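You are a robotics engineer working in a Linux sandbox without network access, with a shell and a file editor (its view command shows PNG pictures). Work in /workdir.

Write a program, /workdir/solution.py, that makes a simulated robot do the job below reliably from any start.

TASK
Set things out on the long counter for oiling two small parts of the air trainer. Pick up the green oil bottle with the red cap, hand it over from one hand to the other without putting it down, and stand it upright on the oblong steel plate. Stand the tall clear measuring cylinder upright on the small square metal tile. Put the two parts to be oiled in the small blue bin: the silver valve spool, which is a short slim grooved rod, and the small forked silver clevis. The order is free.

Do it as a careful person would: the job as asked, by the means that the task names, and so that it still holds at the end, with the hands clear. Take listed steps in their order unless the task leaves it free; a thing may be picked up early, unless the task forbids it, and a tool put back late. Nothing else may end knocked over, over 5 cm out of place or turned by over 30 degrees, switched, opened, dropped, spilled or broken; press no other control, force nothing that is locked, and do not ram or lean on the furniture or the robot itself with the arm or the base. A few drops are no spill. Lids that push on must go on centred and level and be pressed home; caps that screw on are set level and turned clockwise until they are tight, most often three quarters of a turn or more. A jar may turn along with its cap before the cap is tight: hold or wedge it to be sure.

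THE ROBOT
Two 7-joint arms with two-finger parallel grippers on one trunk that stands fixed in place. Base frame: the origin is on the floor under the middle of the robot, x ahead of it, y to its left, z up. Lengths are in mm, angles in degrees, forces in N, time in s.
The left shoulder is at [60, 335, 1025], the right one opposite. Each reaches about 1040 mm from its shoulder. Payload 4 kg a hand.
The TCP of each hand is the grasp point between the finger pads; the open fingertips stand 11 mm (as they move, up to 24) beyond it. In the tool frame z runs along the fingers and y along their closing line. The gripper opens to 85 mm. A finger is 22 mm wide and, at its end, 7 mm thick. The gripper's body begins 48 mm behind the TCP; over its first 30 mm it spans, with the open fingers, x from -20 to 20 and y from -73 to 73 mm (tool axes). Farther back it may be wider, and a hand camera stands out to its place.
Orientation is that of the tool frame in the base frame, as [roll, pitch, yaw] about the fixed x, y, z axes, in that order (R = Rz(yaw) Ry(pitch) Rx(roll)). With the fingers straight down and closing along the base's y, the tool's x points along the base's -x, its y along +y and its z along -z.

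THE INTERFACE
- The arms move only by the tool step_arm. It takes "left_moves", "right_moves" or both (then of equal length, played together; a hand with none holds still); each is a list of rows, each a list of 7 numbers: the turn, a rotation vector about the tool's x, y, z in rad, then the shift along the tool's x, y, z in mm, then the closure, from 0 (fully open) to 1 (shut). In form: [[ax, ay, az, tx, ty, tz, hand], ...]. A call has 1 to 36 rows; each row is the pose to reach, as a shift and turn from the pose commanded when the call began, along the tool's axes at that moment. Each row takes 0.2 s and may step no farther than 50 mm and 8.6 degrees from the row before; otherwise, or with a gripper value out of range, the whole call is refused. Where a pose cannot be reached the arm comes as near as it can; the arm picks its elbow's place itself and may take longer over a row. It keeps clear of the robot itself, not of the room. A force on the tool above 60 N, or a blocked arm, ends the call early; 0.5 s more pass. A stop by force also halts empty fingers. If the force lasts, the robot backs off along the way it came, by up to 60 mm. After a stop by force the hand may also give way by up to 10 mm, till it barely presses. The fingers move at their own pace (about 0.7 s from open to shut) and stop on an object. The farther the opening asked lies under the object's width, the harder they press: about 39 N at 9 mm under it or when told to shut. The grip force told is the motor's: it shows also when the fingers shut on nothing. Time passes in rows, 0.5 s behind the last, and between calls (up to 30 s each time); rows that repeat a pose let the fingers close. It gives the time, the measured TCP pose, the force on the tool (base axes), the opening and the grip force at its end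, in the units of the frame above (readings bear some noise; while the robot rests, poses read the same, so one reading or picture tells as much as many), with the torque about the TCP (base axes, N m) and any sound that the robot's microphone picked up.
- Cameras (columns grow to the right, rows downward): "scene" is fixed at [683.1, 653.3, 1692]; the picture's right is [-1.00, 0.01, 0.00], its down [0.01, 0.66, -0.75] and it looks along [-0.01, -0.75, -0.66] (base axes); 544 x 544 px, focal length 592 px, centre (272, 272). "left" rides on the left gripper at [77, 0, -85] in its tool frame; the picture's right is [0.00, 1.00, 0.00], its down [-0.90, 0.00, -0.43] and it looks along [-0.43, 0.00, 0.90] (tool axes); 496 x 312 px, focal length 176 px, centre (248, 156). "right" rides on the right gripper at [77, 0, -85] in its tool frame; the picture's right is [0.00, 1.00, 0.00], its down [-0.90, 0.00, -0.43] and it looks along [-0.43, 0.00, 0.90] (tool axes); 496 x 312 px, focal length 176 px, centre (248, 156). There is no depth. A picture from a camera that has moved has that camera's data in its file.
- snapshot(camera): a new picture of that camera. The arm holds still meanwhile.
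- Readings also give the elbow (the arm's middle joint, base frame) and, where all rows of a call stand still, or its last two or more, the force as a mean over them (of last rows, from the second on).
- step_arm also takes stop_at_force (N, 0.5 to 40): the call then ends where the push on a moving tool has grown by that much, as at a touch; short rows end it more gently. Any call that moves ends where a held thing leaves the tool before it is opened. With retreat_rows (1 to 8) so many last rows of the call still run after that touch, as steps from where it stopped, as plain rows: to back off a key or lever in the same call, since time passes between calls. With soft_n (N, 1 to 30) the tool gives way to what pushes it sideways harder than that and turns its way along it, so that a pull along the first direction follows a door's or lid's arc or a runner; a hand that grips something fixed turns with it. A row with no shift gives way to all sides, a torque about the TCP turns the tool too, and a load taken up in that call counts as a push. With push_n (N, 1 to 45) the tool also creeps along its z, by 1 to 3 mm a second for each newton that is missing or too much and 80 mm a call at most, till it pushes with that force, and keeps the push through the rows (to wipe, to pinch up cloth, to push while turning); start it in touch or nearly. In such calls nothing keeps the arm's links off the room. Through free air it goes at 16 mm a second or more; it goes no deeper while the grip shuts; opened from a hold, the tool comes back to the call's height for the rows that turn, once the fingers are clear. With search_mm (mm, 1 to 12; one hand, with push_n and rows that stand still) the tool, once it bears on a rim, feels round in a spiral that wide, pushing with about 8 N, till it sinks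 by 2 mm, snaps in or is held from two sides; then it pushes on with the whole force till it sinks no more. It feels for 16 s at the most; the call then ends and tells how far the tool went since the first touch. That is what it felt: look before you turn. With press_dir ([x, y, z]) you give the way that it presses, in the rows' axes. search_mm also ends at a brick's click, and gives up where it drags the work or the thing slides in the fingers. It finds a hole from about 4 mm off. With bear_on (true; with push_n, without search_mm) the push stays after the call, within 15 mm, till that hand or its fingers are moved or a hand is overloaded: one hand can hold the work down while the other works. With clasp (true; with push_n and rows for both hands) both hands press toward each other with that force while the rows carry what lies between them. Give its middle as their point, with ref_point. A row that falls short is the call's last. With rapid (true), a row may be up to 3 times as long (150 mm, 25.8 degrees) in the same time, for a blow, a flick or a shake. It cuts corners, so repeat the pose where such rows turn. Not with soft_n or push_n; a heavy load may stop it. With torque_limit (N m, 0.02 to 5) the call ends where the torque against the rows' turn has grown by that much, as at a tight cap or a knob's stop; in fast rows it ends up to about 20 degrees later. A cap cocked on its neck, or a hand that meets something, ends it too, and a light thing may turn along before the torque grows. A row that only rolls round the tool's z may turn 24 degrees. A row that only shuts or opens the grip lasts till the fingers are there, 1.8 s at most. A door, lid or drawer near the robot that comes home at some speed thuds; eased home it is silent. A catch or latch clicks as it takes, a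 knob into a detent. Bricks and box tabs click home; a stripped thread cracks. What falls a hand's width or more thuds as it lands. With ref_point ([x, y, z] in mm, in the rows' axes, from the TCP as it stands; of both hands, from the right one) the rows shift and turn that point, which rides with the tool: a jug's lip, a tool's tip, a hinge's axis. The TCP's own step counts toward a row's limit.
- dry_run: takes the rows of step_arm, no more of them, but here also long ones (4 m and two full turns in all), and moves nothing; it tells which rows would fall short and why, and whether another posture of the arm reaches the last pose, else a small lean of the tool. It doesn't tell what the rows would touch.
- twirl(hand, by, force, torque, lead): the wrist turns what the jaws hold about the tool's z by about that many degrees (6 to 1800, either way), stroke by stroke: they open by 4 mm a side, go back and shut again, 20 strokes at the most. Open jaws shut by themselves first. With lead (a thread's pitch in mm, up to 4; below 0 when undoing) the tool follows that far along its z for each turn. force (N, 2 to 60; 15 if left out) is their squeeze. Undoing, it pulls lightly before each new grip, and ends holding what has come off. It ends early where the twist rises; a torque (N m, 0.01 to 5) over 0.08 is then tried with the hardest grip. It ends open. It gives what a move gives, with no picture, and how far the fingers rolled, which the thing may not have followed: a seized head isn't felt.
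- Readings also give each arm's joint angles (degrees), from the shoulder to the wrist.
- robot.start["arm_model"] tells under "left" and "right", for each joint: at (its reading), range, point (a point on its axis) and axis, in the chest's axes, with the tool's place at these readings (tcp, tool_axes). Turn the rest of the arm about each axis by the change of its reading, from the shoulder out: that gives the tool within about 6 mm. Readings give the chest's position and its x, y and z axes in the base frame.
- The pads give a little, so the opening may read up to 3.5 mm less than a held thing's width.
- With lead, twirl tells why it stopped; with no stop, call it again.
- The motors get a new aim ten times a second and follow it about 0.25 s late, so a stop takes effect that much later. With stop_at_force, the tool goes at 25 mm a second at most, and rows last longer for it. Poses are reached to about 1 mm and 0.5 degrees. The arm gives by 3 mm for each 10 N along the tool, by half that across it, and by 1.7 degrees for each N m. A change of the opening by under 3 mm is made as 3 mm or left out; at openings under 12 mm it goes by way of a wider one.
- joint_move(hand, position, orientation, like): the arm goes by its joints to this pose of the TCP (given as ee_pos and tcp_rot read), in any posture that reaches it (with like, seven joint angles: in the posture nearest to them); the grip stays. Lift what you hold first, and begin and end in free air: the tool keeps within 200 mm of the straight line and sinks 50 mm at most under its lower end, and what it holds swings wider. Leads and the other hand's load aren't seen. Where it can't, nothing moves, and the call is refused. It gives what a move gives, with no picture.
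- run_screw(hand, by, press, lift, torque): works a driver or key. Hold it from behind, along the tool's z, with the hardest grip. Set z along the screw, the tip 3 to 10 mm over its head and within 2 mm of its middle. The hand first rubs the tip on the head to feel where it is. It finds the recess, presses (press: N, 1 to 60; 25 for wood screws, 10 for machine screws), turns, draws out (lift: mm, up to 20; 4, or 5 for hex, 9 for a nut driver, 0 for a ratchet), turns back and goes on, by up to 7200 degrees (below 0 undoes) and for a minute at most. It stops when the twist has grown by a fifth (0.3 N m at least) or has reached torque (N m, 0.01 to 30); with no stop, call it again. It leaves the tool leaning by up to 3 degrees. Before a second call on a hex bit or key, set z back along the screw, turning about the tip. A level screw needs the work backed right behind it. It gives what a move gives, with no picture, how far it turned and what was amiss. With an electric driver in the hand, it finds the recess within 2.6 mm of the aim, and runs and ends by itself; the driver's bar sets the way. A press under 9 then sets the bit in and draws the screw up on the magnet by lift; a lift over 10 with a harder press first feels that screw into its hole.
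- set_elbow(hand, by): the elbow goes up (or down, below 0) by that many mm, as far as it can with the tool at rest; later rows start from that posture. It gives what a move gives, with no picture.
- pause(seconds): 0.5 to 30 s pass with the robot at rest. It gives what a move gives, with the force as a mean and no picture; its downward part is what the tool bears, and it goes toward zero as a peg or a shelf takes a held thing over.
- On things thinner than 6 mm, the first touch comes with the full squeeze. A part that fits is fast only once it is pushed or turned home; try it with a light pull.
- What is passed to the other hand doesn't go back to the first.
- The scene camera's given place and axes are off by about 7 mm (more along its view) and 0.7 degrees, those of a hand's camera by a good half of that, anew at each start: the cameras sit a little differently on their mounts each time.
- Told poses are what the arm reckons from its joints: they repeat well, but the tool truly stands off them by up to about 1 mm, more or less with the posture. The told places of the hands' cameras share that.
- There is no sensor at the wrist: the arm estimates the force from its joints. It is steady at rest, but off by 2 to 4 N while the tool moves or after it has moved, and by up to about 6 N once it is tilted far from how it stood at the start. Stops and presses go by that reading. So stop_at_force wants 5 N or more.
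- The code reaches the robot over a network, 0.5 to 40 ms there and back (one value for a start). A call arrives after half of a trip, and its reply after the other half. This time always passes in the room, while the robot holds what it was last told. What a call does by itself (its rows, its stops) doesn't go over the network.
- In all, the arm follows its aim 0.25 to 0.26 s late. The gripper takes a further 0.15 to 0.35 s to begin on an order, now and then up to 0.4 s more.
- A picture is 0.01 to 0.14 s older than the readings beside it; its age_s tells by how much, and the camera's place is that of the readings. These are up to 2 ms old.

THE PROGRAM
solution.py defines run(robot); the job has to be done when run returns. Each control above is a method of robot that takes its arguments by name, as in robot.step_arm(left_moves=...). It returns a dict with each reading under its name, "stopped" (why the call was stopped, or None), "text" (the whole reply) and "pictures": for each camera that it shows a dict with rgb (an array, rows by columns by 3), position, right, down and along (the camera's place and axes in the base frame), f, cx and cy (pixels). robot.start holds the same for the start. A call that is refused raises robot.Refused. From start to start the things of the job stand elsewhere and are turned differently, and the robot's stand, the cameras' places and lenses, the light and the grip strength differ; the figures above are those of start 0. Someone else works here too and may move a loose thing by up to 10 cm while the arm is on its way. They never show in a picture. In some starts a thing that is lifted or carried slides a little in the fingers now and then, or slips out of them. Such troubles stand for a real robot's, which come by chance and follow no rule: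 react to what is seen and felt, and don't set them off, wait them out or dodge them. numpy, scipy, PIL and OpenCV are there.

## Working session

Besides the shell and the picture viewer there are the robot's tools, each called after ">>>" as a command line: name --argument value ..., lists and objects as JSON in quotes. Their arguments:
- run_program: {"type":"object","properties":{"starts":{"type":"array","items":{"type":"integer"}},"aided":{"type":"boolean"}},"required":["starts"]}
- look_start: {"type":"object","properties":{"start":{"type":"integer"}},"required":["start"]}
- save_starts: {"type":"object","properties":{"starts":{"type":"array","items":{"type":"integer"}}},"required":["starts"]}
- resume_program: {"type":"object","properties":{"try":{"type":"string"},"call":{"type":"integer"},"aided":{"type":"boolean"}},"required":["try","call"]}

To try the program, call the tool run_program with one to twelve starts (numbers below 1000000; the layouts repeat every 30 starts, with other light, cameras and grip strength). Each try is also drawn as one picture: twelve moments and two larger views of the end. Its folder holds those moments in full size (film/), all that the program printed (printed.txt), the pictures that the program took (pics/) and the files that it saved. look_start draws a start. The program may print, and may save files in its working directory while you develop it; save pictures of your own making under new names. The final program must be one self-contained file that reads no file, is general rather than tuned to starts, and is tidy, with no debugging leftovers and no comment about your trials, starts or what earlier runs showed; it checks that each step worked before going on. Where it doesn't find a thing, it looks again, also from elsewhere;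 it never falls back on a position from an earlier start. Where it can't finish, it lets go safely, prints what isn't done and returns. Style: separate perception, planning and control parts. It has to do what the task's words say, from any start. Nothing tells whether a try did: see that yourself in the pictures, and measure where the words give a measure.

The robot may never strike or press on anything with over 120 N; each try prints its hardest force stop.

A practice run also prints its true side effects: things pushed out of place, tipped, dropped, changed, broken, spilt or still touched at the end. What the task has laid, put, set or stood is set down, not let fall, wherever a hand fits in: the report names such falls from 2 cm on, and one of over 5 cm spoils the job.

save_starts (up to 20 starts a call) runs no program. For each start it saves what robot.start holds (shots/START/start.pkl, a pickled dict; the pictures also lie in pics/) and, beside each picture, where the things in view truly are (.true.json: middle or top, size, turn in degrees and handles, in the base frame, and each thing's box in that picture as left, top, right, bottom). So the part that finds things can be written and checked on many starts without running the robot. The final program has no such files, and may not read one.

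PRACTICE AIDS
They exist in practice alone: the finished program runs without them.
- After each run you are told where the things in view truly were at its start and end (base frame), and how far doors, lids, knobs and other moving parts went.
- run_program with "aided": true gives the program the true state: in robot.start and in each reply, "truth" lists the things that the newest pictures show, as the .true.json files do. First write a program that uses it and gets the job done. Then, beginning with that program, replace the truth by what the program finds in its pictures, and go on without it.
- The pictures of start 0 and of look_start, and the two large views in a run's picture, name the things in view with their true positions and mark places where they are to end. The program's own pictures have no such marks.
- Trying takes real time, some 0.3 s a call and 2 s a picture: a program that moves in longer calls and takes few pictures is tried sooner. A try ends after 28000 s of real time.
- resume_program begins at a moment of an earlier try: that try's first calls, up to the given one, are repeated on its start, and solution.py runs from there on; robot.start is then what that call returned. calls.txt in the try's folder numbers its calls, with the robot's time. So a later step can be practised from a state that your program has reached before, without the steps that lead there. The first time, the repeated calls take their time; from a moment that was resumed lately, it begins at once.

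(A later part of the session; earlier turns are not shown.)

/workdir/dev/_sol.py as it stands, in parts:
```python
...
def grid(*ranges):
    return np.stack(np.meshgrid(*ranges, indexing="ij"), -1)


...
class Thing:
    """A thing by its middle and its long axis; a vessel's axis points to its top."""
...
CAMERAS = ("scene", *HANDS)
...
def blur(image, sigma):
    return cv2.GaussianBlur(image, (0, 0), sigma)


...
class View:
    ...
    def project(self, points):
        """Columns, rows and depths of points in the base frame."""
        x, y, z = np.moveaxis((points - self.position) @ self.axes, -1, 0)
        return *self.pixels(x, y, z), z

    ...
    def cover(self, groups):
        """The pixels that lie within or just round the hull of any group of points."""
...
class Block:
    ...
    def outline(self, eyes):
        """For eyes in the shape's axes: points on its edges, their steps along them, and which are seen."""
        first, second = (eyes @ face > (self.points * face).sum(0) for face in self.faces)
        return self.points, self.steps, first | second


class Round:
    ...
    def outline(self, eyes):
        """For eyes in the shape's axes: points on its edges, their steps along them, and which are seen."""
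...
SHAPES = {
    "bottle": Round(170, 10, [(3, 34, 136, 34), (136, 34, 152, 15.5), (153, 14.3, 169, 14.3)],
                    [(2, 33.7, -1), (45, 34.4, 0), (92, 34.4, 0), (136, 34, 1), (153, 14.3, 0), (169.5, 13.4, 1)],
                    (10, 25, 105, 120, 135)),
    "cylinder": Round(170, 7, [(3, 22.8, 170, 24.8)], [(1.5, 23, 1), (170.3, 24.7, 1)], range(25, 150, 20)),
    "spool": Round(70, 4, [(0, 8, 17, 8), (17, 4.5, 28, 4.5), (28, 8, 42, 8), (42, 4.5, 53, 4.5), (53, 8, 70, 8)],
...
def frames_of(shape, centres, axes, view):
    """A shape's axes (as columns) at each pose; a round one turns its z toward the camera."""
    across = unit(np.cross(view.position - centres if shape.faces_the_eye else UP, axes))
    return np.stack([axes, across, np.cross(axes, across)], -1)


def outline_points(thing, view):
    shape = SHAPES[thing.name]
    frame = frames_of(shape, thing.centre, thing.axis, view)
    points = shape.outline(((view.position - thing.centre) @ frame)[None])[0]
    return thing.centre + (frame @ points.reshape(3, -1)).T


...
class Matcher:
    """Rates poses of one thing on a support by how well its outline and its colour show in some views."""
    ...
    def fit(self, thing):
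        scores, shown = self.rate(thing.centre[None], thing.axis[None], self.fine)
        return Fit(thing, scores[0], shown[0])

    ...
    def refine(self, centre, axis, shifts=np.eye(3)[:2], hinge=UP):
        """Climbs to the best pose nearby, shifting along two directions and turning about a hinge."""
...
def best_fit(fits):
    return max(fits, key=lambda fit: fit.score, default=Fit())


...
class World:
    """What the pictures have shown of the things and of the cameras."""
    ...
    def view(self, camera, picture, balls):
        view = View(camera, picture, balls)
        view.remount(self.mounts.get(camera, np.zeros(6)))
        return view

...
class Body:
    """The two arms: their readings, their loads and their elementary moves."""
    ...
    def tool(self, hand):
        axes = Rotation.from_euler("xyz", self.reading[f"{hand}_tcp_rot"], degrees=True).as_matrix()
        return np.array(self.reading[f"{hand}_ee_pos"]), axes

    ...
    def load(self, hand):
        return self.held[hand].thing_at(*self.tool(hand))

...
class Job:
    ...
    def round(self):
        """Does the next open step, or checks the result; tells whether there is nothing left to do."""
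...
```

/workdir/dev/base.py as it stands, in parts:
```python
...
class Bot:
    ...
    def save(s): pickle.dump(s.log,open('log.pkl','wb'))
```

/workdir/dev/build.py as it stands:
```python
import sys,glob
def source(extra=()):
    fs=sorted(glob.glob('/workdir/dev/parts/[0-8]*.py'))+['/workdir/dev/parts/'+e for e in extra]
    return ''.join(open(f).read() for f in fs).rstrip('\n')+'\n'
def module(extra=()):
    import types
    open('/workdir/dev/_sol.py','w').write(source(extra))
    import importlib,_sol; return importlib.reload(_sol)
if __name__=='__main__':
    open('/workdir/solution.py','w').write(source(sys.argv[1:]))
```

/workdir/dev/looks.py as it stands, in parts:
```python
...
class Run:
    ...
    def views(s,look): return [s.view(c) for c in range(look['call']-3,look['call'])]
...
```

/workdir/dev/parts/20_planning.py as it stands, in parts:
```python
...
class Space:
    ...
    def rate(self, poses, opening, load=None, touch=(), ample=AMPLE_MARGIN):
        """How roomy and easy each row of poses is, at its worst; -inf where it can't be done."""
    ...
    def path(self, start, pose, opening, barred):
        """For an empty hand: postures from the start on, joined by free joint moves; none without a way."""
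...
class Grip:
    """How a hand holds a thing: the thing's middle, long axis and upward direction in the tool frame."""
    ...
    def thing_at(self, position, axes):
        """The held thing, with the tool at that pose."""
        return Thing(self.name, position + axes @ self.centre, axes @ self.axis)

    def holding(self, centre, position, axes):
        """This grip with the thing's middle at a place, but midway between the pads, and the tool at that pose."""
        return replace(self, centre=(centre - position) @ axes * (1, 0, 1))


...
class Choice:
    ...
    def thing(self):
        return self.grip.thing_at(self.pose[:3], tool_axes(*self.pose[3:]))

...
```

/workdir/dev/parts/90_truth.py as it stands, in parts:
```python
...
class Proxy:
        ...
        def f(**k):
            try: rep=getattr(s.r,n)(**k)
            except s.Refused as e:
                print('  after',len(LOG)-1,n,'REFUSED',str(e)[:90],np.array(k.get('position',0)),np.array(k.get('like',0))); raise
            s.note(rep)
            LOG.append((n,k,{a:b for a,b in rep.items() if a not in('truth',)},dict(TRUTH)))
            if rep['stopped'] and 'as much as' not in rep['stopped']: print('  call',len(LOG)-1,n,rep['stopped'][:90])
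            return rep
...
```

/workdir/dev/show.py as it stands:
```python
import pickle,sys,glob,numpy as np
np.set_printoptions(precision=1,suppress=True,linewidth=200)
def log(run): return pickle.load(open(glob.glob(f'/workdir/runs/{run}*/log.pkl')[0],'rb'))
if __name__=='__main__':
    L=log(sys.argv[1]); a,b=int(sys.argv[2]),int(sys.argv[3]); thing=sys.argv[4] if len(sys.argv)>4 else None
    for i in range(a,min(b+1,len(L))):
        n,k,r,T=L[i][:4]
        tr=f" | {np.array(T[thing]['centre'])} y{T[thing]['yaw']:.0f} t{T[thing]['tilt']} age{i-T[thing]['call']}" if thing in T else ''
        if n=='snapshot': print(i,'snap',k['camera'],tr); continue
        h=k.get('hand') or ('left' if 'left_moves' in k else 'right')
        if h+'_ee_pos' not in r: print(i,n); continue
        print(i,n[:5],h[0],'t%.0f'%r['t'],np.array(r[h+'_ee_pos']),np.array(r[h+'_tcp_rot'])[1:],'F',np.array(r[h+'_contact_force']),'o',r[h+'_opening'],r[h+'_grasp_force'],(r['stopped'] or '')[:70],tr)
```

>>> run_program --starts '[14,15,19,17,30,31,32,33]' --aided true

```text
start 14: the program ran to its end; ended at 330 s after 328 calls; force stops 0; side effects: none; picture: runs/016_start14/film.png
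truly, at the start (base frame, mm): air tool oil can middle [460.0, -188.0, 985.0], turned 24.0 degrees; steel slide plate middle [866.0, -238.0, 906.0], turned 68.0 degrees; measuring cylinder middle [680.0, -330.0, 985.0], turned -35.0 degrees; polished metal tile middle [834.0, 30.0, 904.0], turned 13.0 degrees; valve spool middle [728.0, 320.0, 983.0], turned -90.0 degrees; bin blue top [660.0, 150.0, 903.0], turned -28.0 degrees; rod clevis middle [518.0, 106.0, 910.0], turned 81.0 degrees; parts bin middle [660.0, 150.0, 925.0], turned -28.0 degrees
truly, at the end (base frame, mm): air tool oil can middle [866.0, -238.0, 997.0], turned -48.0 degrees; steel slide plate middle [866.0, -238.0, 906.0], turned 68.0 degrees; measuring cylinder middle [834.0, 32.0, 994.0], turned -32.0 degrees; polished metal tile middle [834.0, 30.0, 904.0], turned 13.0 degrees; valve spool middle [651.0, 131.0, 911.0], turned -27.0 degrees; bin blue top [660.0, 150.0, 903.0], turned -28.0 degrees; rod clevis middle [673.0, 163.0, 913.0], turned 18.0 degrees; counter reset button middle [703.0, 470.0, 1108.0], slid to -0.0 (shut 0.0, open 5.0); relay box stop button middle [703.0, 525.0, 1108.0], slid to -0.0 (shut 0.0, open 5.0); relay box start button middle [703.0, 580.0, 1108.0], slid to -0.0 (shut 0.0, open 5.0)
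truly, parts that move: counter reset button slides from 0 (shut) to 5 (open) mm: -0 at the start, -0 to -0 on the way, -0 at the end; relay box stop button slides from 0 (shut) to 5 (open) mm: -0 at the start, -0 to -0 on the way, -0 at the end; relay box start button slides from 0 (shut) to 5 (open) mm: -0 at the start, -0 to -0 on the way, -0 at the end; relay box power switch turns from 0 (shut) to 90 (open) degrees: 0 at the start, 0 to 0 on the way, 0 at the end; fourth cupboard left door turns from 0 (shut) to 100 (open) degrees: 0 at the start, 0 to 0 on the way, 0 at the end
17 cylinder l 35 
72 bottle l 19 
177 clevis l 27 
245 spool l 12 
calls 329 looks 69 cpu 86

start 15: the program ran to its end; ended at 328 s after 273 calls; force stops 0; side effects: rod clevis was let fall 3 cm into its place; picture: runs/016_start15/film.png
truly, at the start (base frame, mm): air tool oil can middle [659.0, -400.0, 985.0], turned -89.0 degrees; steel slide plate middle [855.0, -279.0, 906.0], turned 134.0 degrees; measuring cylinder middle [696.0, -232.0, 985.0], turned -45.0 degrees; polished metal tile middle [537.0, 51.0, 904.0], turned 13.0 degrees; valve spool middle [780.0, 191.0, 983.0], turned -90.0 degrees; bin blue top [775.0, 25.0, 903.0], turned 27.0 degrees; rod clevis middle [543.0, -206.0, 910.0], turned 133.0 degrees
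truly, at the end (base frame, mm): air tool oil can middle [859.0, -283.0, 997.0], turned -162.0 degrees; steel slide plate middle [855.0, -279.0, 906.0], turned 134.0 degrees; measuring cylinder middle [537.0, 50.0, 994.0], turned -45.0 degrees; polished metal tile middle [537.0, 51.0, 904.0], turned 13.0 degrees; valve spool middle [772.0, 29.0, 911.0], turned -108.0 degrees; bin blue top [776.0, 25.0, 903.0], turned 27.0 degrees; rod clevis middle [816.0, 44.0, 913.0], turned 117.0 degrees; relay box stop button middle [703.0, 475.0, 1108.0], slid to -0.0 (shut 0.0, open 5.0); relay box start button middle [703.0, 530.0, 1108.0], slid to -0.0 (shut 0.0, open 5.0)
truly, parts that move: counter reset button slides from 0 (shut) to 5 (open) mm: -0 at the start, -0 to -0 on the way, -0 at the end; relay box stop button slides from 0 (shut) to 5 (open) mm: -0 at the start, -0 to -0 on the way, -0 at the end; relay box start button slides from 0 (shut) to 5 (open) mm: -0 at the start, -0 to -0 on the way, -0 at the end; fourth cupboard right door turns from 0 (shut) to 100 (open) degrees: 0 at the start, 0 to 0 on the way, 0 at the end
17 cylinder r 33 
68 bottle l 6 
159 clevis r -24 
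  call 221 moved clevis [22.4 12.2  0. ]
221 spool l -12 
calls 274 looks 55 cpu 95

start 19: the program ran to its end; ended at 637 s after 508 calls; force stops 0; side effects: none; picture: runs/016_start19/film.png
truly, at the start (base frame, mm): air tool oil can middle [475.0, -435.0, 985.0], turned -52.0 degrees; steel slide plate middle [739.0, -118.0, 906.0], turned -175.0 degrees; measuring cylinder middle [710.0, -371.0, 985.0], turned -70.0 degrees; polished metal tile middle [750.0, 71.0, 904.0], turned -46.0 degrees; valve spool middle [780.0, 268.0, 983.0], turned -90.0 degrees; bin blue top [554.0, -71.0, 903.0], turned -86.0 degrees; rod clevis middle [582.0, -305.0, 910.0], turned 169.0 degrees; parts bin middle [554.0, -71.0, 925.0], turned -86.0 degrees; power supply box middle [776.0, 269.0, 937.0], turned -98.0 degrees
truly, at the end (base frame, mm): air tool oil can middle [741.0, -117.0, 997.0], turned -81.0 degrees; steel slide plate middle [739.0, -118.0, 906.0], turned -175.0 degrees; measuring cylinder middle [751.0, 70.0, 994.0], turned -67.0 degrees; polished metal tile middle [750.0, 71.0, 904.0], turned -46.0 degrees; valve spool middle [557.0, -72.0, 911.0], turned -41.0 degrees; bin blue top [554.0, -71.0, 903.0], turned -86.0 degrees; rod clevis middle [570.0, -53.0, 913.0], turned -41.0 degrees; counter reset button middle [703.0, 470.0, 1108.0], slid to -0.0 (shut 0.0, open 5.0); relay box stop button middle [703.0, 525.0, 1108.0], slid to -0.0 (shut 0.0, open 5.0); relay box start button middle [703.0, 580.0, 1108.0], slid to -0.0 (shut 0.0, open 5.0)
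truly, parts that move: counter reset button slides from 0 (shut) to 5 (open) mm: -0 at the start, -0 to -0 on the way, -0 at the end; relay box stop button slides from 0 (shut) to 5 (open) mm: -0 at the start, -0 to -0 on the way, -0 at the end; relay box start button slides from 0 (shut) to 5 (open) mm: -0 at the start, -0 to -0 on the way, -0 at the end; fourth cupboard right door turns from 0 (shut) to 100 (open) degrees: 0 at the start, 0 to 0 on the way, 0 at the end
17 clevis r 5 
103 bottle r 15 
  call 178 slid bottle to 19
  call 178 WRONG bottle [-0.3  3.4 19.4] tilt 0
  call 186 WRONG bottle [-0.3 -1.4 19.4] tilt 15
  call 194 slid bottle to 50
  call 194 WRONG bottle [  2.6  -5.2 -10.9] tilt 20
  call 205 WRONG bottle [ 28.6 -69.    6. ] tilt 19
  NOT FOUND bottle
  NOT FOUND bottle
243 cylinder r 35 
  call 283 moved plate [ 73.9 -79.5   0. ]
  call 283 WRONG plate [ 74.5 -79.4   0. ] tilt 0
  call 287 moved plate [ -5.4 -56.5   0. ]
  call 287 WRONG plate [  69.1 -135.9    0. ] tilt 0
  call 291 moved plate [-44.1  77.8   0. ]
  call 291 WRONG plate [ 25.  -58.1   0. ] tilt 0
  call 295 moved plate [-25.5  61.    0. ]
322 bottle l 1 aside
376 bottle l 30 
430 spool l 1 
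calls 509 looks 97 cpu 205

start 17: the program ran to its end; ended at 314 s after 300 calls; force stops 0; side effects: none; picture: runs/016_start17/film.png
truly, at the start (base frame, mm): air tool oil can middle [878.0, -279.0, 985.0], turned -65.0 degrees; steel slide plate middle [894.0, 74.0, 906.0], turned 151.0 degrees; measuring cylinder middle [639.0, -152.0, 985.0], turned 99.0 degrees; polished metal tile middle [665.0, -61.0, 904.0], turned -68.0 degrees; valve spool middle [820.0, 370.0, 983.0], turned -90.0 degrees; bin blue top [461.0, 68.0, 903.0], turned 75.0 degrees; rod clevis middle [647.0, 65.0, 910.0], turned -88.0 degrees; parts bin middle [461.0, 68.0, 925.0], turned 75.0 degrees
truly, at the end (base frame, mm): air tool oil can middle [894.0, 74.0, 997.0], turned 23.0 degrees; steel slide plate middle [894.0, 74.0, 906.0], turned 151.0 degrees; measuring cylinder middle [666.0, -62.0, 994.0], turned 105.0 degrees; polished metal tile middle [665.0, -61.0, 904.0], turned -68.0 degrees; valve spool middle [465.0, 69.0, 911.0], turned -60.0 degrees; bin blue top [461.0, 68.0, 903.0], turned 75.0 degrees; rod clevis middle [483.0, 80.0, 913.0], turned -58.0 degrees; counter reset button middle [703.0, 520.0, 1108.0], slid to -0.0 (shut 0.0, open 5.0); relay box stop button middle [703.0, 575.0, 1108.0], slid to -0.0 (shut 0.0, open 5.0); relay box start button middle [703.0, 630.0, 1108.0], slid to -0.0 (shut 0.0, open 5.0)
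truly, parts that move: counter reset button slides from 0 (shut) to 5 (open) mm: -0 at the start, -0 to -0 on the way, -0 at the end; relay box stop button slides from 0 (shut) to 5 (open) mm: -0 at the start, -0 to -0 on the way, -0 at the end; relay box start button slides from 0 (shut) to 5 (open) mm: -0 at the start, -0 to -0 on the way, -0 at the end; shock absorber rod slides from 0 (shut) to 23 (open) mm: -0 at the start, -0 to -0 on the way, -0 at the end; relay box power switch turns from 0 (shut) to 90 (open) degrees: 0 at the start, 0 to 0 on the way, 0 at the end
17 bottle r 14 
105 clevis l 15 
167 cylinder l 28 
206 spool l 2 
  call 296 WRONG spool [-5.9 -2.5  0. ] tilt 60
calls 301 looks 63 cpu 97

start 30: the program ran to its end; ended at 332 s after 317 calls; force stops 0; side effects: none; picture: runs/016_start30/film.png
truly, at the start (base frame, mm): air tool oil can middle [477.0, -425.0, 985.0], turned 146.0 degrees; steel slide plate middle [858.0, -147.0, 906.0], turned -132.0 degrees; measuring cylinder middle [646.0, -442.0, 985.0], turned 151.0 degrees; polished metal tile middle [902.0, 62.0, 904.0], turned -130.0 degrees; valve spool middle [827.0, 270.0, 983.0], turned -90.0 degrees; bin blue top [473.0, 41.0, 903.0], turned 14.0 degrees; rod clevis middle [540.0, -170.0, 910.0], turned -34.0 degrees; parts bin middle [473.0, 41.0, 925.0], turned 14.0 degrees
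truly, at the end (base frame, mm): air tool oil can middle [858.0, -146.0, 997.0], turned 114.0 degrees; steel slide plate middle [858.0, -147.0, 906.0], turned -132.0 degrees; measuring cylinder middle [901.0, 61.0, 994.0], turned -151.0 degrees; polished metal tile middle [902.0, 62.0, 904.0], turned -130.0 degrees; valve spool middle [451.0, 36.0, 911.0], turned -77.0 degrees; bin blue top [473.0, 41.0, 903.0], turned 14.0 degrees; rod clevis middle [487.0, 41.0, 913.0], turned -31.0 degrees; counter reset button middle [703.0, 420.0, 1108.0], slid to -0.0 (shut 0.0, open 5.0); relay box stop button middle [703.0, 475.0, 1108.0], slid to -0.0 (shut 0.0, open 5.0); relay box start button middle [703.0, 530.0, 1108.0], slid to -0.0 (shut 0.0, open 5.0); relay box power switch middle [709.0, 610.0, 1148.0], turned to 0.0 degrees (shut 0.0, open 90.0)
truly, parts that move: counter reset button slides from 0 (shut) to 5 (open) mm: -0 at the start, -0 to -0 on the way, -0 at the end; relay box stop button slides from 0 (shut) to 5 (open) mm: -0 at the start, -0 to -0 on the way, -0 at the end; relay box start button slides from 0 (shut) to 5 (open) mm: -0 at the start, -0 to -0 on the way, -0 at the end; relay box power switch turns from 0 (shut) to 90 (open) degrees: 0 at the start, 0 to 0 on the way, 0 at the end; fourth cupboard right door turns from 0 (shut) to 100 (open) degrees: 0 at the start, 0 to 0 on the way, 0 at the end; fourth cupboard left door turns from 0 (shut) to 100 (open) degrees: 0 at the start, 0 to 0 on the way, 0 at the end
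17 bottle l 19 
116 clevis l 34 
185 cylinder r 30 
  call 238 WRONG spool [-0.1 -7.6  0. ] tilt 0
249 spool l 13 
calls 318 looks 66 cpu 92

start 31: the program ran to its end; ended at 337 s after 304 calls; force stops 0; side effects: none; picture: runs/016_start31/film.png
truly, at the start (base frame, mm): air tool oil can middle [774.0, -285.0, 985.0], turned -71.0 degrees; steel slide plate middle [883.0, -119.0, 906.0], turned 22.0 degrees; measuring cylinder middle [606.0, 44.0, 985.0], turned 35.0 degrees; polished metal tile middle [856.0, 67.0, 904.0], turned 80.0 degrees; valve spool middle [879.0, 320.0, 983.0], turned -90.0 degrees; bin blue top [719.0, 206.0, 903.0], turned -86.0 degrees; rod clevis middle [607.0, -262.0, 910.0], turned -138.0 degrees; parts bin middle [719.0, 206.0, 925.0], turned -86.0 degrees
truly, at the end (base frame, mm): air tool oil can middle [882.0, -119.0, 997.0], turned -140.0 degrees; steel slide plate middle [883.0, -119.0, 906.0], turned 22.0 degrees; measuring cylinder middle [856.0, 67.0, 994.0], turned 27.0 degrees; polished metal tile middle [856.0, 67.0, 904.0], turned 80.0 degrees; valve spool middle [731.0, 221.0, 911.0], turned -41.0 degrees; bin blue top [719.0, 206.0, 903.0], turned -86.0 degrees; rod clevis middle [697.0, 179.0, 913.0], turned -39.0 degrees; counter reset button middle [703.0, 470.0, 1108.0], slid to -0.0 (shut 0.0, open 5.0); relay box stop button middle [703.0, 525.0, 1108.0], slid to -0.0 (shut 0.0, open 5.0); relay box start button middle [703.0, 580.0, 1108.0], slid to -0.0 (shut 0.0, open 5.0)
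truly, parts that move: counter reset button slides from 0 (shut) to 5 (open) mm: -0 at the start, -0 to -0 on the way, -0 at the end; relay box stop button slides from 0 (shut) to 5 (open) mm: -0 at the start, -0 to -0 on the way, -0 at the end; relay box start button slides from 0 (shut) to 5 (open) mm: -0 at the start, -0 to -0 on the way, -0 at the end; relay box power switch turns from 0 (shut) to 90 (open) degrees: 0 at the start, 0 to 0 on the way, 0 at the end; fourth cupboard right door turns from 0 (shut) to 100 (open) degrees: 0 at the start, 0 to 0 on the way, 0 at the end; air trainer valve lever turns from -28 (shut) to 28 (open) degrees: -28 at the start, -28 to -28 on the way, -28 at the end
17 bottle l 8 
118 cylinder r 36 
165 clevis l 16 
  call 249 moved clevis [-13.9 -13.9   0. ]
249 spool l 5 
calls 305 looks 63 cpu 112

start 32: the program ran to its end; ended at 417 s after 397 calls; force stops 0; side effects: none; picture: runs/016_start32/film.png
truly, at the start (base frame, mm): air tool oil can middle [857.0, -612.0, 985.0], turned 74.0 degrees; steel slide plate middle [945.0, -418.0, 906.0], turned 38.0 degrees; measuring cylinder middle [736.0, -249.0, 985.0], turned 36.0 degrees; polished metal tile middle [835.0, -234.0, 904.0], turned 58.0 degrees; valve spool middle [902.0, 270.0, 983.0], turned -90.0 degrees; bin blue top [649.0, 178.0, 903.0], turned 100.0 degrees; rod clevis middle [584.0, -104.0, 910.0], turned -122.0 degrees; parts bin middle [649.0, 178.0, 925.0], turned 100.0 degrees
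truly, at the end (base frame, mm): air tool oil can middle [944.0, -419.0, 997.0], turned -32.0 degrees; steel slide plate middle [945.0, -418.0, 906.0], turned 38.0 degrees; measuring cylinder middle [834.0, -234.0, 994.0], turned 36.0 degrees; polished metal tile middle [835.0, -234.0, 904.0], turned 58.0 degrees; valve spool middle [648.0, 176.0, 911.0], turned -125.0 degrees; bin blue top [649.0, 178.0, 903.0], turned 100.0 degrees; rod clevis middle [663.0, 166.0, 913.0], turned -125.0 degrees
truly, parts that move: counter reset button slides from 0 (shut) to 5 (open) mm: -0 at the start, -0 to -0 on the way, -0 at the end; shock absorber rod slides from 0 (shut) to 23 (open) mm: -0 at the start, -0 to -0 on the way, -0 at the end; relay box power switch turns from 0 (shut) to 90 (open) degrees: 0 at the start, 0 to 0 on the way, 0 at the end; air trainer valve lever turns from -28 (shut) to 28 (open) degrees: -28 at the start, -28 to -28 on the way, -28 at the end; fourth cupboard left door turns from 0 (shut) to 100 (open) degrees: 0 at the start, 0 to 0 on the way, 0 at the end
17 bottle r 8 aside
91 bottle l 8 
  call 130 moved clevis [ -6. -11.   0.]
  call 130 WRONG clevis [ -6.6 -10.    0. ] tilt 0
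  call 158 moved bin [ 8.6 -9.1  0. ]
  call 158 WRONG bin [  7.6 -11.6   0. ] tilt 0
195 cylinder r 30 
234 clevis l 24 
  call 245 moved bin [-5.9  9.6  0. ]
310 spool l -2 
  call 392 WRONG spool [-5.6  4.7  0. ] tilt 106
calls 398 looks 84 cpu 142

start 33: the program ran to its end; ended at 344 s after 327 calls; force stops 0; side effects: none; picture: runs/016_start33/film.png
truly, at the start (base frame, mm): air tool oil can middle [494.0, -510.0, 985.0], turned 101.0 degrees; steel slide plate middle [736.0, -282.0, 906.0], turned -66.0 degrees; measuring cylinder middle [694.0, -413.0, 985.0], turned 49.0 degrees; polished metal tile middle [871.0, -58.0, 904.0], turned -85.0 degrees; valve spool middle [780.0, 189.0, 983.0], turned -90.0 degrees; bin blue top [592.0, 115.0, 903.0], turned 20.0 degrees; rod clevis middle [543.0, -280.0, 910.0], turned -36.0 degrees; parts bin middle [592.0, 115.0, 925.0], turned 20.0 degrees
truly, at the end (base frame, mm): air tool oil can middle [737.0, -283.0, 997.0], turned 40.0 degrees; steel slide plate middle [736.0, -282.0, 906.0], turned -66.0 degrees; measuring cylinder middle [871.0, -59.0, 994.0], turned 52.0 degrees; polished metal tile middle [871.0, -58.0, 904.0], turned -85.0 degrees; valve spool middle [589.0, 116.0, 911.0], turned -116.0 degrees; bin blue top [592.0, 115.0, 903.0], turned 20.0 degrees; rod clevis middle [621.0, 100.0, 913.0], turned 65.0 degrees; counter reset button middle [703.0, 470.0, 1108.0], slid to -0.0 (shut 0.0, open 5.0); relay box stop button middle [703.0, 525.0, 1108.0], slid to -0.0 (shut 0.0, open 5.0); relay box start button middle [703.0, 580.0, 1108.0], slid to -0.0 (shut 0.0, open 5.0)
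truly, parts that move: counter reset button slides from 0 (shut) to 5 (open) mm: -0 at the start, -0 to -0 on the way, -0 at the end; relay box stop button slides from 0 (shut) to 5 (open) mm: -0 at the start, -0 to -0 on the way, -0 at the end; relay box start button slides from 0 (shut) to 5 (open) mm: -0 at the start, -0 to -0 on the way, -0 at the end; air motor lever turns from -28 (shut) to 28 (open) degrees: 0 at the start, 0 to 0 on the way, 0 at the end; fourth cupboard right door turns from 0 (shut) to 100 (open) degrees: 0 at the start, 0 to 0 on the way, 0 at the end
17 bottle l 6 
118 cylinder r 34 
173 clevis r 13 
239 spool l -1 
calls 328 looks 69 cpu 106
```

```bash
cd /workdir/dev; python3 show.py 016_start19 150 215 bottle | grep -v "snap left\|snap right" | cut -c1-210; cat crops.py | head -40
```

```text
152 step_ l t196 [ 522.7 -326.9  999.2] [-67.7 -93.8] F [-0.7 -4.2  0.5] o 85.1 0.0   | [ 519. -360. 1035.] y-48 t1 age0
153 snap scene  | [ 519. -360. 1035.] y-48 t1 age0
156 step_ l t199 [ 519.  -359.   984.9] [-68.1 -94.1] F [-1.3 -3.9  0.3] o 85.1 0.0   | [ 519. -360. 1035.] y-48 t1 age0
157 step_ l t201 [ 519.1 -359.1  984.8] [-68.1 -94. ] F [-1.3 -4.   0.3] o 73.3 0.1   | [ 519. -360. 1035.] y-48 t1 age0
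158 step_ l t202 [ 518.9 -359.   984.9] [-68.1 -94.1] F [-2.6 -3.2  1.4] o 66.8 21.1   | [ 519. -360. 1035.] y-48 t0 age0
159 step_ r t204 [ 519.7 -361.8 1037.5] [-68.   64.9] F [-0.6  0.7 -0.4] o 85.1 0.0   | [ 520. -360. 1034.] y-48 t1 age0
160 step_ r t206 [ 485.9 -433.4 1069.3] [-67.8  65.4] F [0.1 0.3 0.2] o 85.1 0.0   | [ 520. -360. 1034.] y-48 t1 age0
161 snap scene  | [ 520. -360. 1034.] y-48 t1 age0
164 joint r t208 [ 486.7 -432.2 1119.8] [-67.8  65.4] F [-0.5  1.4 -1.2] o 85.1 0.2   | [ 520. -360. 1034.] y-48 t1 age0
165 joint r t212 [ 601.8 -759.2 1324.2] [-37.7  69.7] F [-1.3  1.   1.3] o 85.1 0.1   | [ 520. -360. 1034.] y-48 t1 age0
166 joint r t216 [ 358.1 -855.5 1279.6] [-35.    3.7] F [-1.6  0.6  1.7] o 85.1 0.1   | [ 520. -360. 1034.] y-48 t1 age0
167 joint r t220 [ 350.1 -499.9 1230.5] [-34.8  10. ] F [-1.5 -0.9  0.6] o 85.1 0.0   | [ 520. -360. 1034.] y-48 t1 age0
168 snap scene  | [ 520. -360. 1034.] y-48 t1 age0
171 step_ l t225 [ 582.3 -289.6  985. ] [-68.  -93.9] F [ 0.8 -4.2  0. ] o 66.8 21.1   | [ 582. -291. 1035.] y-48 t1 age0
172 snap scene  | [ 582. -291. 1035.] y-48 t1 age0
175 step_ l t228 [ 637.  -229.4  985.1] [-68.1 -92.7] F [-2.1 -5.1 -0.5] o 66.8 21.5   | [ 637. -230. 1035.] y-45 t0 age0
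176 snap scene  | [ 637. -230. 1035.] y-45 t0 age0
179 step_ l t232 [ 681.5 -167.9  974.7] [-58.6 -77.5] F [-0.5 -4.2  2.1] o 66.8 20.7   | [ 684. -177. 1024.] y-31 t10 age0
180 snap scene  | [ 684. -177. 1024.] y-31 t10 age0
183 step_ l t235 [ 707.  -131.8  969.6] [-53.8 -70.8] F [-1.1 -3.9  1.6] o 66.8 21.3   | [ 712. -144. 1018.] y-23 t15 age0
184 snap scene  | [ 712. -144. 1018.] y-23 t15 age0
187 step_ l t238 [ 725.3 -107.6  967.9] [-49.7 -65. ] F [-2.9 -4.3  2. ] o 66.8 20.9   | [ 733. -123. 1015.] y-17 t19 age0
188 snap scene  | [ 733. -123. 1015.] y-17 t19 age0
191 step_ l t241 [730.4 -99.9 969.7] [-48.9 -63.3] F [-1.1 -3.4  0.8] o 66.8 21.1   | [ 738. -115. 1017.] y-15 t20 age0
192 snap scene  | [ 738. -115. 1017.] y-15 t20 age0
195 step_ l t245 [728.5 -96.9 999.4] [-48.8 -63.9] F [ 0.5 -4.5 -2.5] o 66.8 21.4   | [ 736. -113. 1046.] y-15 t20 age0
196 snap scene  | [ 736. -113. 1046.] y-15 t20 age0
199 step_ l t248 [729.8 -97.8 973.5] [-48.6 -63.3] F [-1.7 -2.6 -4.2] o 66.8 21.1   | [ 738. -114. 1020.] y-15 t20 age0
200 step_ l t254 [729.4 -97.7 955.6] [-49.  -63.4] F [-0.3 -4.3 -0.4] o 66.8 20.9 stopped in row 23 (left hand): the force on the tool changed by as muc  | [ 737. -113. 1003.] y-15 t20 age0
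201 step_ l t256 [729.7 -96.9 955.9] [-49.1 -63.4] F [-0.9 -0.9  4.3] o 85.1 0.0   | [ 732. -103. 1002.] y-17 t12 age0
202 step_ l t258 [ 700.7  -41.5 1010.7] [-48.6 -63.4] F [ 0.1 -4.5  0.9] o 85.1 0.1   | [711. -49. 991.] y-11 t19 age0
203 snap scene  | [711. -49. 991.] y-11 t19 age0
206 joint l t264 [ 719.8   10.2 1214.6] [-73.5 -61.8] F [-1.4 -6.2  5.6] o 85.1 0.0   | [712. -50. 990.] y-9 t16 age0
207 joint l t267 [ 509.6   67.5 1121.2] [-48.5 -30.2] F [-0.2 -3.1  4. ] o 85.1 0.0   | [712. -50. 990.] y-9 t16 age0
208 joint l t271 [ 359.4  379.4 1229.7] [-35.  -15.1] F [-1.1 -2.2  1.8] o 85.1 0.1   | [712. -50. 990.] y-9 t16 age0
209 joint l t276 [ 430.3  149.3 1249.3] [-24.8  -0.3] F [ 0.1 -0.7  1.4] o 85.1 0.0   | [712. -50. 990.] y-9 t16 age0
211 joint l t278 [ 670.3  129.8 1219.4] [-34.8  -8. ] F [-2.  -1.5  3.1] o 85.1 0.1   | [712. -50. 990.] y-9 t16 age0
213 joint l t281 [ 559.8    9.8 1209.7] [-27.8 -65. ] F [-0.2 -0.2  0.5] o 85.1 0.1   | [712. -50. 990.] y-9 t16 age0
215 joint l t285 [ 359.6  379.7 1230. ] [-35.2 -14.9] F [ 0.7 -1.5  2.7] o 85.1 0.0   | [712. -50. 990.] y-9 t16 age0
import build,looks,data,numpy as np,cv2,sys
from PIL import Image
def crop(S,v,t,size=300,span=1.1,mark=True,label=''):
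    c,r,d=v.project(t.centre); half=max(span*max(S.SIZES[t.name])*v.f/d,12); k=size/2/half
    M=np.float32([[k,0,size/2-k*c],[0,k,size/2-k*r]]); im=v.rgb.copy(); im[~v.free]=im[~v.free]*.6+(50,0,50)
    im=cv2.warpAffine(im,M,(size,size),flags=cv2.INTER_CUBIC).clip(0,255).astype('u1')
    if mark:
        sh=S.SHAPES[t.name]; fr=S.frames_of(sh,t.centre,t.axis,v); seen=sh.outline(((v.position-t.centre)@fr)[None])[2][0]
        for u in zip(*v.project(S.outline_points(t,v)[seen])[:2]): cv2.circle(im,tuple(int(x) for x in M@(*u,1)),1,(255,255,0),-1)
    cv2.putText(im,label,(3,12),0,.4,(255,255,255)); return im
def sheet(ims,n=6,path='/workdir/dev/m0.png'):
    ims=ims+[ims[0]*0]*(-len(ims)%n); Image.fromarray(np.vstack([np.hstack(ims[i:i+n]) for i in range(0,len(ims),n)])).save(path)
if __name__=='__main__':
    S=build.module(); ims=[]; Rs={}
    for a in sys.argv[1:]:
        run,call,name,cams=a.split(':'); R=Rs.get(run) or looks.Run(S,run); Rs={run:R}; lk=R.look_at(int(call)); t=R.truth(lk['call']-1,999)[name]
        for v in R.views(lk):
            if v.camera[0] in cams: ims.append(crop(S,v,t,label=f'{run} {lk["call"]-1} {v.camera[0]} %.2f %.0f'%tuple(lk['fits'].get(name,(0,0)))))
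    sheet(ims)
```

View /workdir/runs/016_start19/film.png

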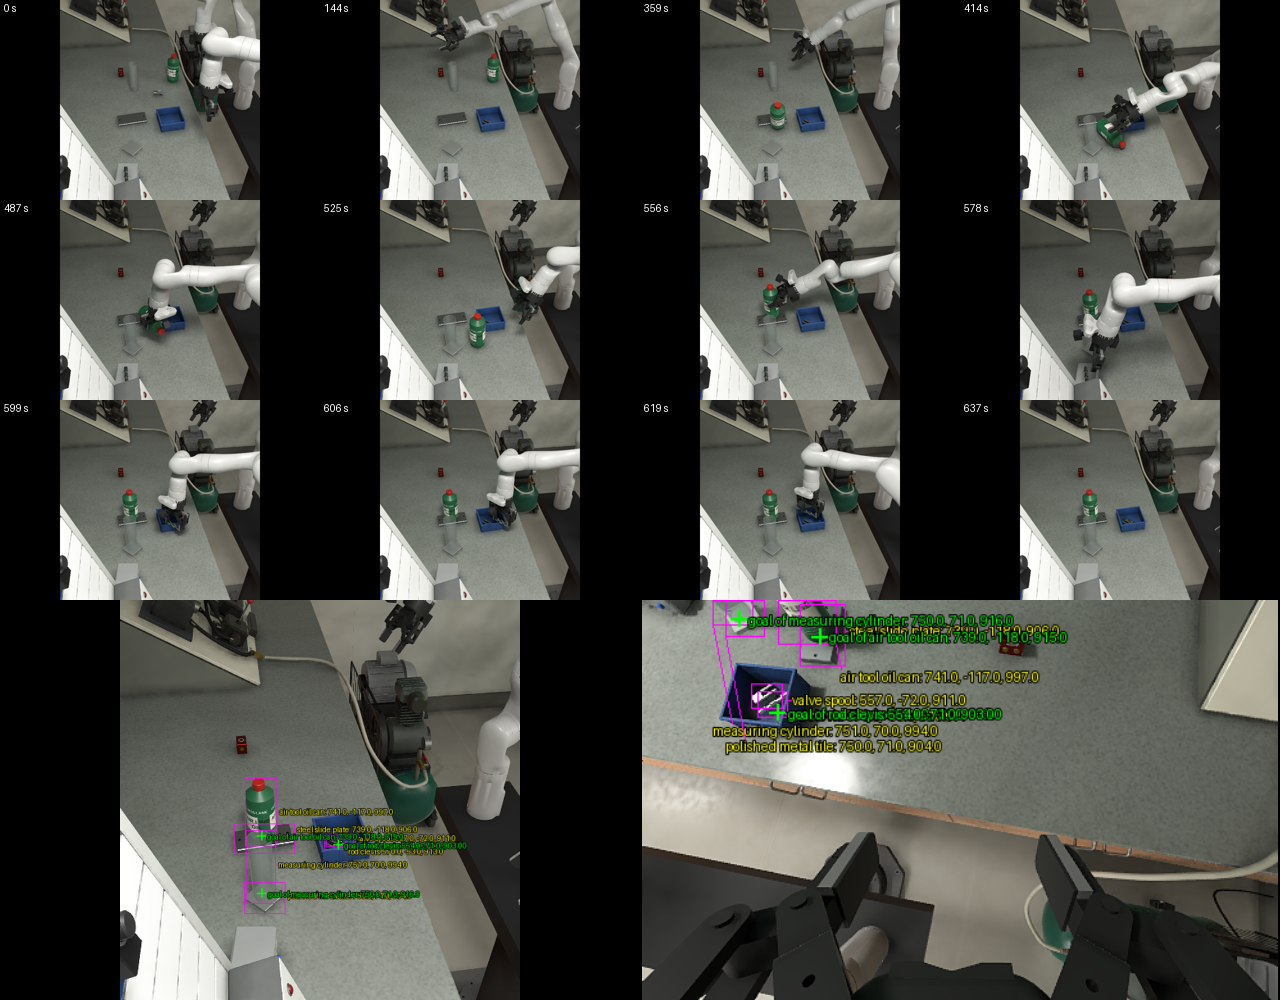

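```bash
cd /workdir/dev; export OMP_NUM_THREADS=1 OPENBLAS_NUM_THREADS=1; cat > inhand_pic.py <<'E'
import sys,pickle,numpy as np,cv2,build
from PIL import Image
M=build.module()
class R: Refused=Exception
def get(r,c):
    L=pickle.load(open(f'/workdir/runs/{r}/log.pkl','rb')); K=pickle.load(open(f'/workdir/runs/{r}/looks.pkl','rb'))
    k=[k for k in K if k['call']-1>=c][0]; c=k['call']-1
    rb=R(); rb.start=L[0][2]; B=M.Body(rb); W=M.World(); W.mounts=k['mounts']; B.reading=[l[2] for l in L[:c+1] if 'left_ee_pos' in l[2]][-1]
    balls=np.vstack([B.balls(x,loaded=False) for x in M.HANDS]); views=[W.view(L[i][1]['camera'],L[i][2]['pictures'][L[i][1]['camera']],balls) for i in range(c-2,c+1)]
    return k,B,views
if __name__=='__main__':
    rows=[]
    for a in sys.argv[1:]:
        r,c=a.split(':'); k,B,views=get(r,int(c)); h=list(k['held'])[0]; p,A=B.tool(h)
        ths=[M.Thing(g[0],p+A@g[2],A@g[3]) for g in(k['held'][h],k['held_after'][h])]; ims=[]
        for v in views:
            print(a,v.camera,[(round(float(f.score),2),round(float(f.shown))) for f in(M.Matcher(t.name,[v],{},None,t.centre).fit(t) for t in ths)])
            im=v.rgb.copy(); im[~v.free]=im[~v.free]*.7+(40,0,40); im=np.ascontiguousarray(im.clip(0,255).astype('u1'))
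            for t,col in zip(ths,((255,255,0),(255,0,0))):
                sh=M.SHAPES[t.name]; fr=M.frames_of(sh,t.centre,t.axis,v); seen=sh.outline(((v.position-t.centre)@fr)[None])[2][0]
                for u in zip(*v.project(M.outline_points(t,v)[seen])[:2]): cv2.circle(im,(int(u[0]),int(u[1])),1,col,-1)
            if v.camera=='scene':
                u=np.int32(v.project(ths[0].centre)[:2]).clip(78,466); im=cv2.resize(im[u[1]-78:u[1]+78,u[0]-78:u[0]+78],(312,312))
            ims.append(im)
        print(' all',[(round(float(f.score),2),round(float(f.shown))) for f in(M.Matcher(t.name,views,{},None,t.centre).fit(t) for t in ths)])
        rows.append(np.hstack(ims))
    Image.fromarray(np.vstack(rows)).save('m0.png')
E
python3 inhand_pic.py 016_start19:174 016_start19:178 016_start19:194
```

```text
016_start19:174 scene [(0.0, 62), (0.0, 62)]
016_start19:174 left [(0.1, 169), (0.1, 169)]
016_start19:174 right [(0.0, 174), (0.0, 174)]
 all [(0.23, 405), (0.23, 405)]
016_start19:178 scene [(0.0, 73), (0.0, 70)]
016_start19:178 left [(0.12, 169), (0.4, 80)]
016_start19:178 right [(0.0, 1), (0.0, 2)]
 all [(0.21, 243), (0.37, 153)]
016_start19:194 scene [(0.0, 116), (0.0, 81)]
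016_start19:194 left [(0.28, 36), (0.08, 185)]
016_start19:194 right [(0.0, 0), (0.0, 0)]
 all [(0.15, 152), (0.09, 265)]
```

View /workdir/dev/m0.png

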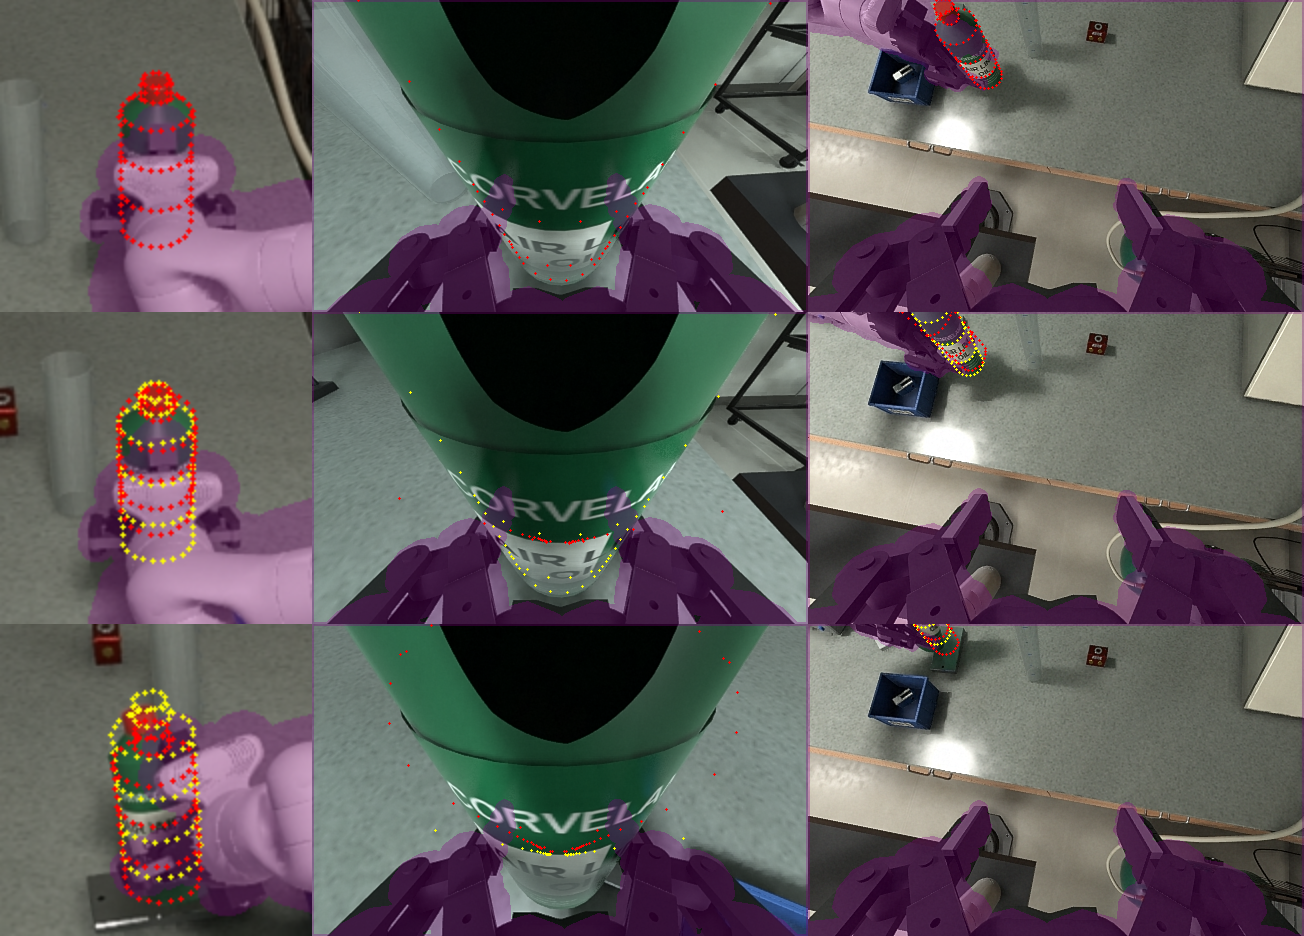

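```bash
cd /workdir/dev; export OMP_NUM_THREADS=1 OPENBLAS_NUM_THREADS=1; cat > t_gate.py <<'E'
import sys,pickle,show,glob,os,numpy as np,build
from multiprocessing import Pool
M=build.module()
class R: Refused=Exception
def likeness(a,b,mask):
    mask=mask&a.free&b.free
    x,y=((M.blur(g,1.5)-M.blur(g,6))[mask] for g in(np.log(v.rgb.mean(-1)+20) for v in(a,b)))
    return x@y/np.sqrt((x@x)*(y@y)+1e-9)
def one(r):
    L=pickle.load(open(f'/workdir/runs/{r}/log.pkl','rb')); K=pickle.load(open(f'/workdir/runs/{r}/looks.pkl','rb')); first={}; prev={}; out=[]
    rb=R(); rb.start=L[0][2]; B=M.Body(rb); W=M.World()
    for k in K:
        c=k['call']-1; B.reading=[l[2] for l in L[:c+1] if 'left_ee_pos' in l[2]][-1]; T=L[c][3]; W.mounts=k['mounts']; views=None
        for h in('left','right'):
            g=k['held'].get(h)
            if not g or g[0] not in('bottle','cylinder'): first.pop(h,None); prev.pop(h,None); continue
            first.setdefault(h,M.Grip(*g[:4],g[3])); g=first[h]; p,A=B.tool(h); v=g.thing_at(p,A)
            if views is None:
                balls=np.vstack([B.balls(x,loaded=False) for x in M.HANDS]); views=[W.view(L[i][1]['camera'],L[i][2]['pictures'][L[i][1]['camera']],balls) for i in range(c-2,c+1)]
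            own=views[M.CAMERAS.index(h)]; true=np.array(T[g.name]['centre'],float)
            like=likeness(own,prev[h][0],own.cover([M.outline_points(v,own)])) if h in prev else np.nan
            step=np.linalg.norm((true-p)@A-prev[h][1]) if h in prev else np.nan
            prev[h]=own,(true-p)@A
            m=M.Matcher(v.name,views,{},None,v.centre); ahead=np.cross(v.axis,A[:,1]); sh=np.array([v.axis,ahead])
            sl=M.grid(np.arange(0.0,91,3),np.arange(-6,7,3)).reshape(-1,2); cs=v.centre+sl@np.array([-v.axis,ahead])
            st=np.argsort(-m.rate(cs,np.tile(v.axis,(len(cs),1)),m.coarse)[0])[:4]
            f=M.best_fit(m.refine(cc,v.axis,sh,A[:,1]) for cc in cs[st]); f0=m.refine(v.centre,v.axis,sh,v.axis)
            d=sh@(true-v.centre); out.append((r,c,g.name,g.height,d,like,step,f0.score,f.score,sh@(f.thing.centre-v.centre)))
            if abs(d[0])>12: first[h]=g.holding(true,p,A)
    return out
if __name__=='__main__':
    runs=[os.path.basename(x) for a in sys.argv[1:] for x in sorted(glob.glob('/workdir/runs/'+a)) if os.path.exists(x+'/looks.pkl')]
    with Pool(2) as P: O=sum(P.map(one,runs,1),[])
    np.set_printoptions(precision=2,suppress=True,linewidth=200)
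    for n in('bottle','cylinder'):
        for low in(0,1):
            X=np.array([o[5] for o in O if o[2]==n and (o[3]<60)==low and o[6]<2.5])
            if len(X): print(n,low,len(X),'likeness when still',np.percentile(X,[0,1,5,25,50]))
    for o in O:
        if abs(o[4][0])>12 or o[6]>=3.5 or np.linalg.norm(o[9]-o[4])>6: print(o[0][:11],o[1],o[2],'%.0f'%o[3],'true',o[4].round(),'like %.2f step %.0f old %.2f new %.2f'%o[5:9],o[9].round())
E
time python3 t_gate.py '007*' '008*' '009*' '012*' '016*'
```

```text
bottle 0 297 likeness when still [0.56 0.65 0.8  0.92 0.98]
bottle 1 191 likeness when still [0.6  0.64 0.77 0.91 0.96]
cylinder 0 172 likeness when still [0.15 0.19 0.24 0.43 0.63]
008_start4 98 bottle 35 true [-2.  1.] like 0.87 step 1 old 0.33 new 0.39 [4. 1.]
008_start4 102 bottle 35 true [-2.  1.] like 0.92 step 1 old 0.30 new 0.43 [5. 5.]
008_start4 158 cylinder 95 true [ 1. -5.] like 0.20 step 5 old 0.40 new 0.41 [ 1. -4.]
008_start5 93 bottle 35 true [-6. -0.] like 0.20 step 7 old 0.33 new 0.42 [0. 1.]
008_start5 97 bottle 35 true [-6. -0.] like 0.93 step 0 old 0.38 new 0.46 [ 2. -0.]
008_start5 151 cylinder 95 true [-48.   1.] like -0.00 step 49 old 0.12 new 0.47 [-48.   2.]
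008_start8 181 bottle 88 true [-46.   5.] like 0.38 step 47 old 0.10 new 0.50 [-46.   5.]
008_start8 333 cylinder 95 true [-0.  0.] like 0.25 step 1 old 0.28 new 0.31 [-68.  -0.]
009_start12 41 cylinder 95 true [-28.  -1.] like nan step nan old 0.21 new 0.41 [-30.  -1.]
009_start12 88 bottle 88 true [-32.  -0.] like nan step nan old 0.09 new 0.40 [-32.   0.]
009_start12 142 bottle 35 true [-52.   3.] like 0.03 step 52 old 0.07 new 0.55 [-52.   4.]
009_start13 40 bottle 88 true [-0. -1.] like nan step nan old 0.23 new 0.27 [-3.  6.]
009_start13 76 bottle 88 true [-1.  0.] like 0.98 step 0 old 0.31 new 0.33 [1. 6.]
009_start13 80 bottle 88 true [-1. -0.] like 0.96 step 0 old 0.31 new 0.32 [-1.  6.]
009_start13 84 bottle 88 true [-1. -0.] like 0.98 step 0 old 0.32 new 0.31 [-0.  6.]
009_start13 173 cylinder 95 true [-2. -4.] like -0.01 step 5 old 0.26 new 0.33 [-2. -6.]
012_start14 49 cylinder 95 true [-48.   6.] like 0.22 step 48 old 0.11 new 0.43 [-49.   7.]
012_start15 153 bottle 35 true [-0.  1.] like 0.78 step 1 old 0.21 new 0.25 [-8.  0.]
012_start16 96 bottle 88 true [-18.  -2.] like nan step nan old 0.44 new 0.45 [-17.  -3.]
012_start17 98 bottle 35 true [-0.  0.] like 0.99 step 1 old 0.36 new 0.36 [ 6. -2.]
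012_start18 105 bottle 88 true [-53.   2.] like 0.21 step 52 old 0.18 new 0.47 [-52.   1.]
012_start18 211 bottle 35 true [-6. -2.] like -0.10 step 6 old 0.40 new 0.47 [-6. -1.]
012_start19 80 bottle 88 true [1. 1.] like 0.98 step 0 old 0.27 new 0.39 [-7. -0.]
012_start6 181 bottle 35 true [-6. -1.] like -0.18 step 5 old 0.32 new 0.33 [-6. -3.]
016_start14 170 bottle 35 true [ 0. -1.] like 0.99 step 1 old 0.41 new 0.42 [ 7. -1.]
016_start15 144 bottle 35 true [-0.  2.] like 0.68 step 2 old 0.24 new 0.23 [-7.  2.]
016_start15 148 bottle 35 true [-0.  1.] like 0.93 step 1 old 0.28 new 0.29 [-6.  2.]
016_start15 152 bottle 35 true [1. 1.] like 0.93 step 1 old 0.29 new 0.30 [-6.  2.]
real	1m26.982s
user	2m44.633s
sys	0m4.261s
```

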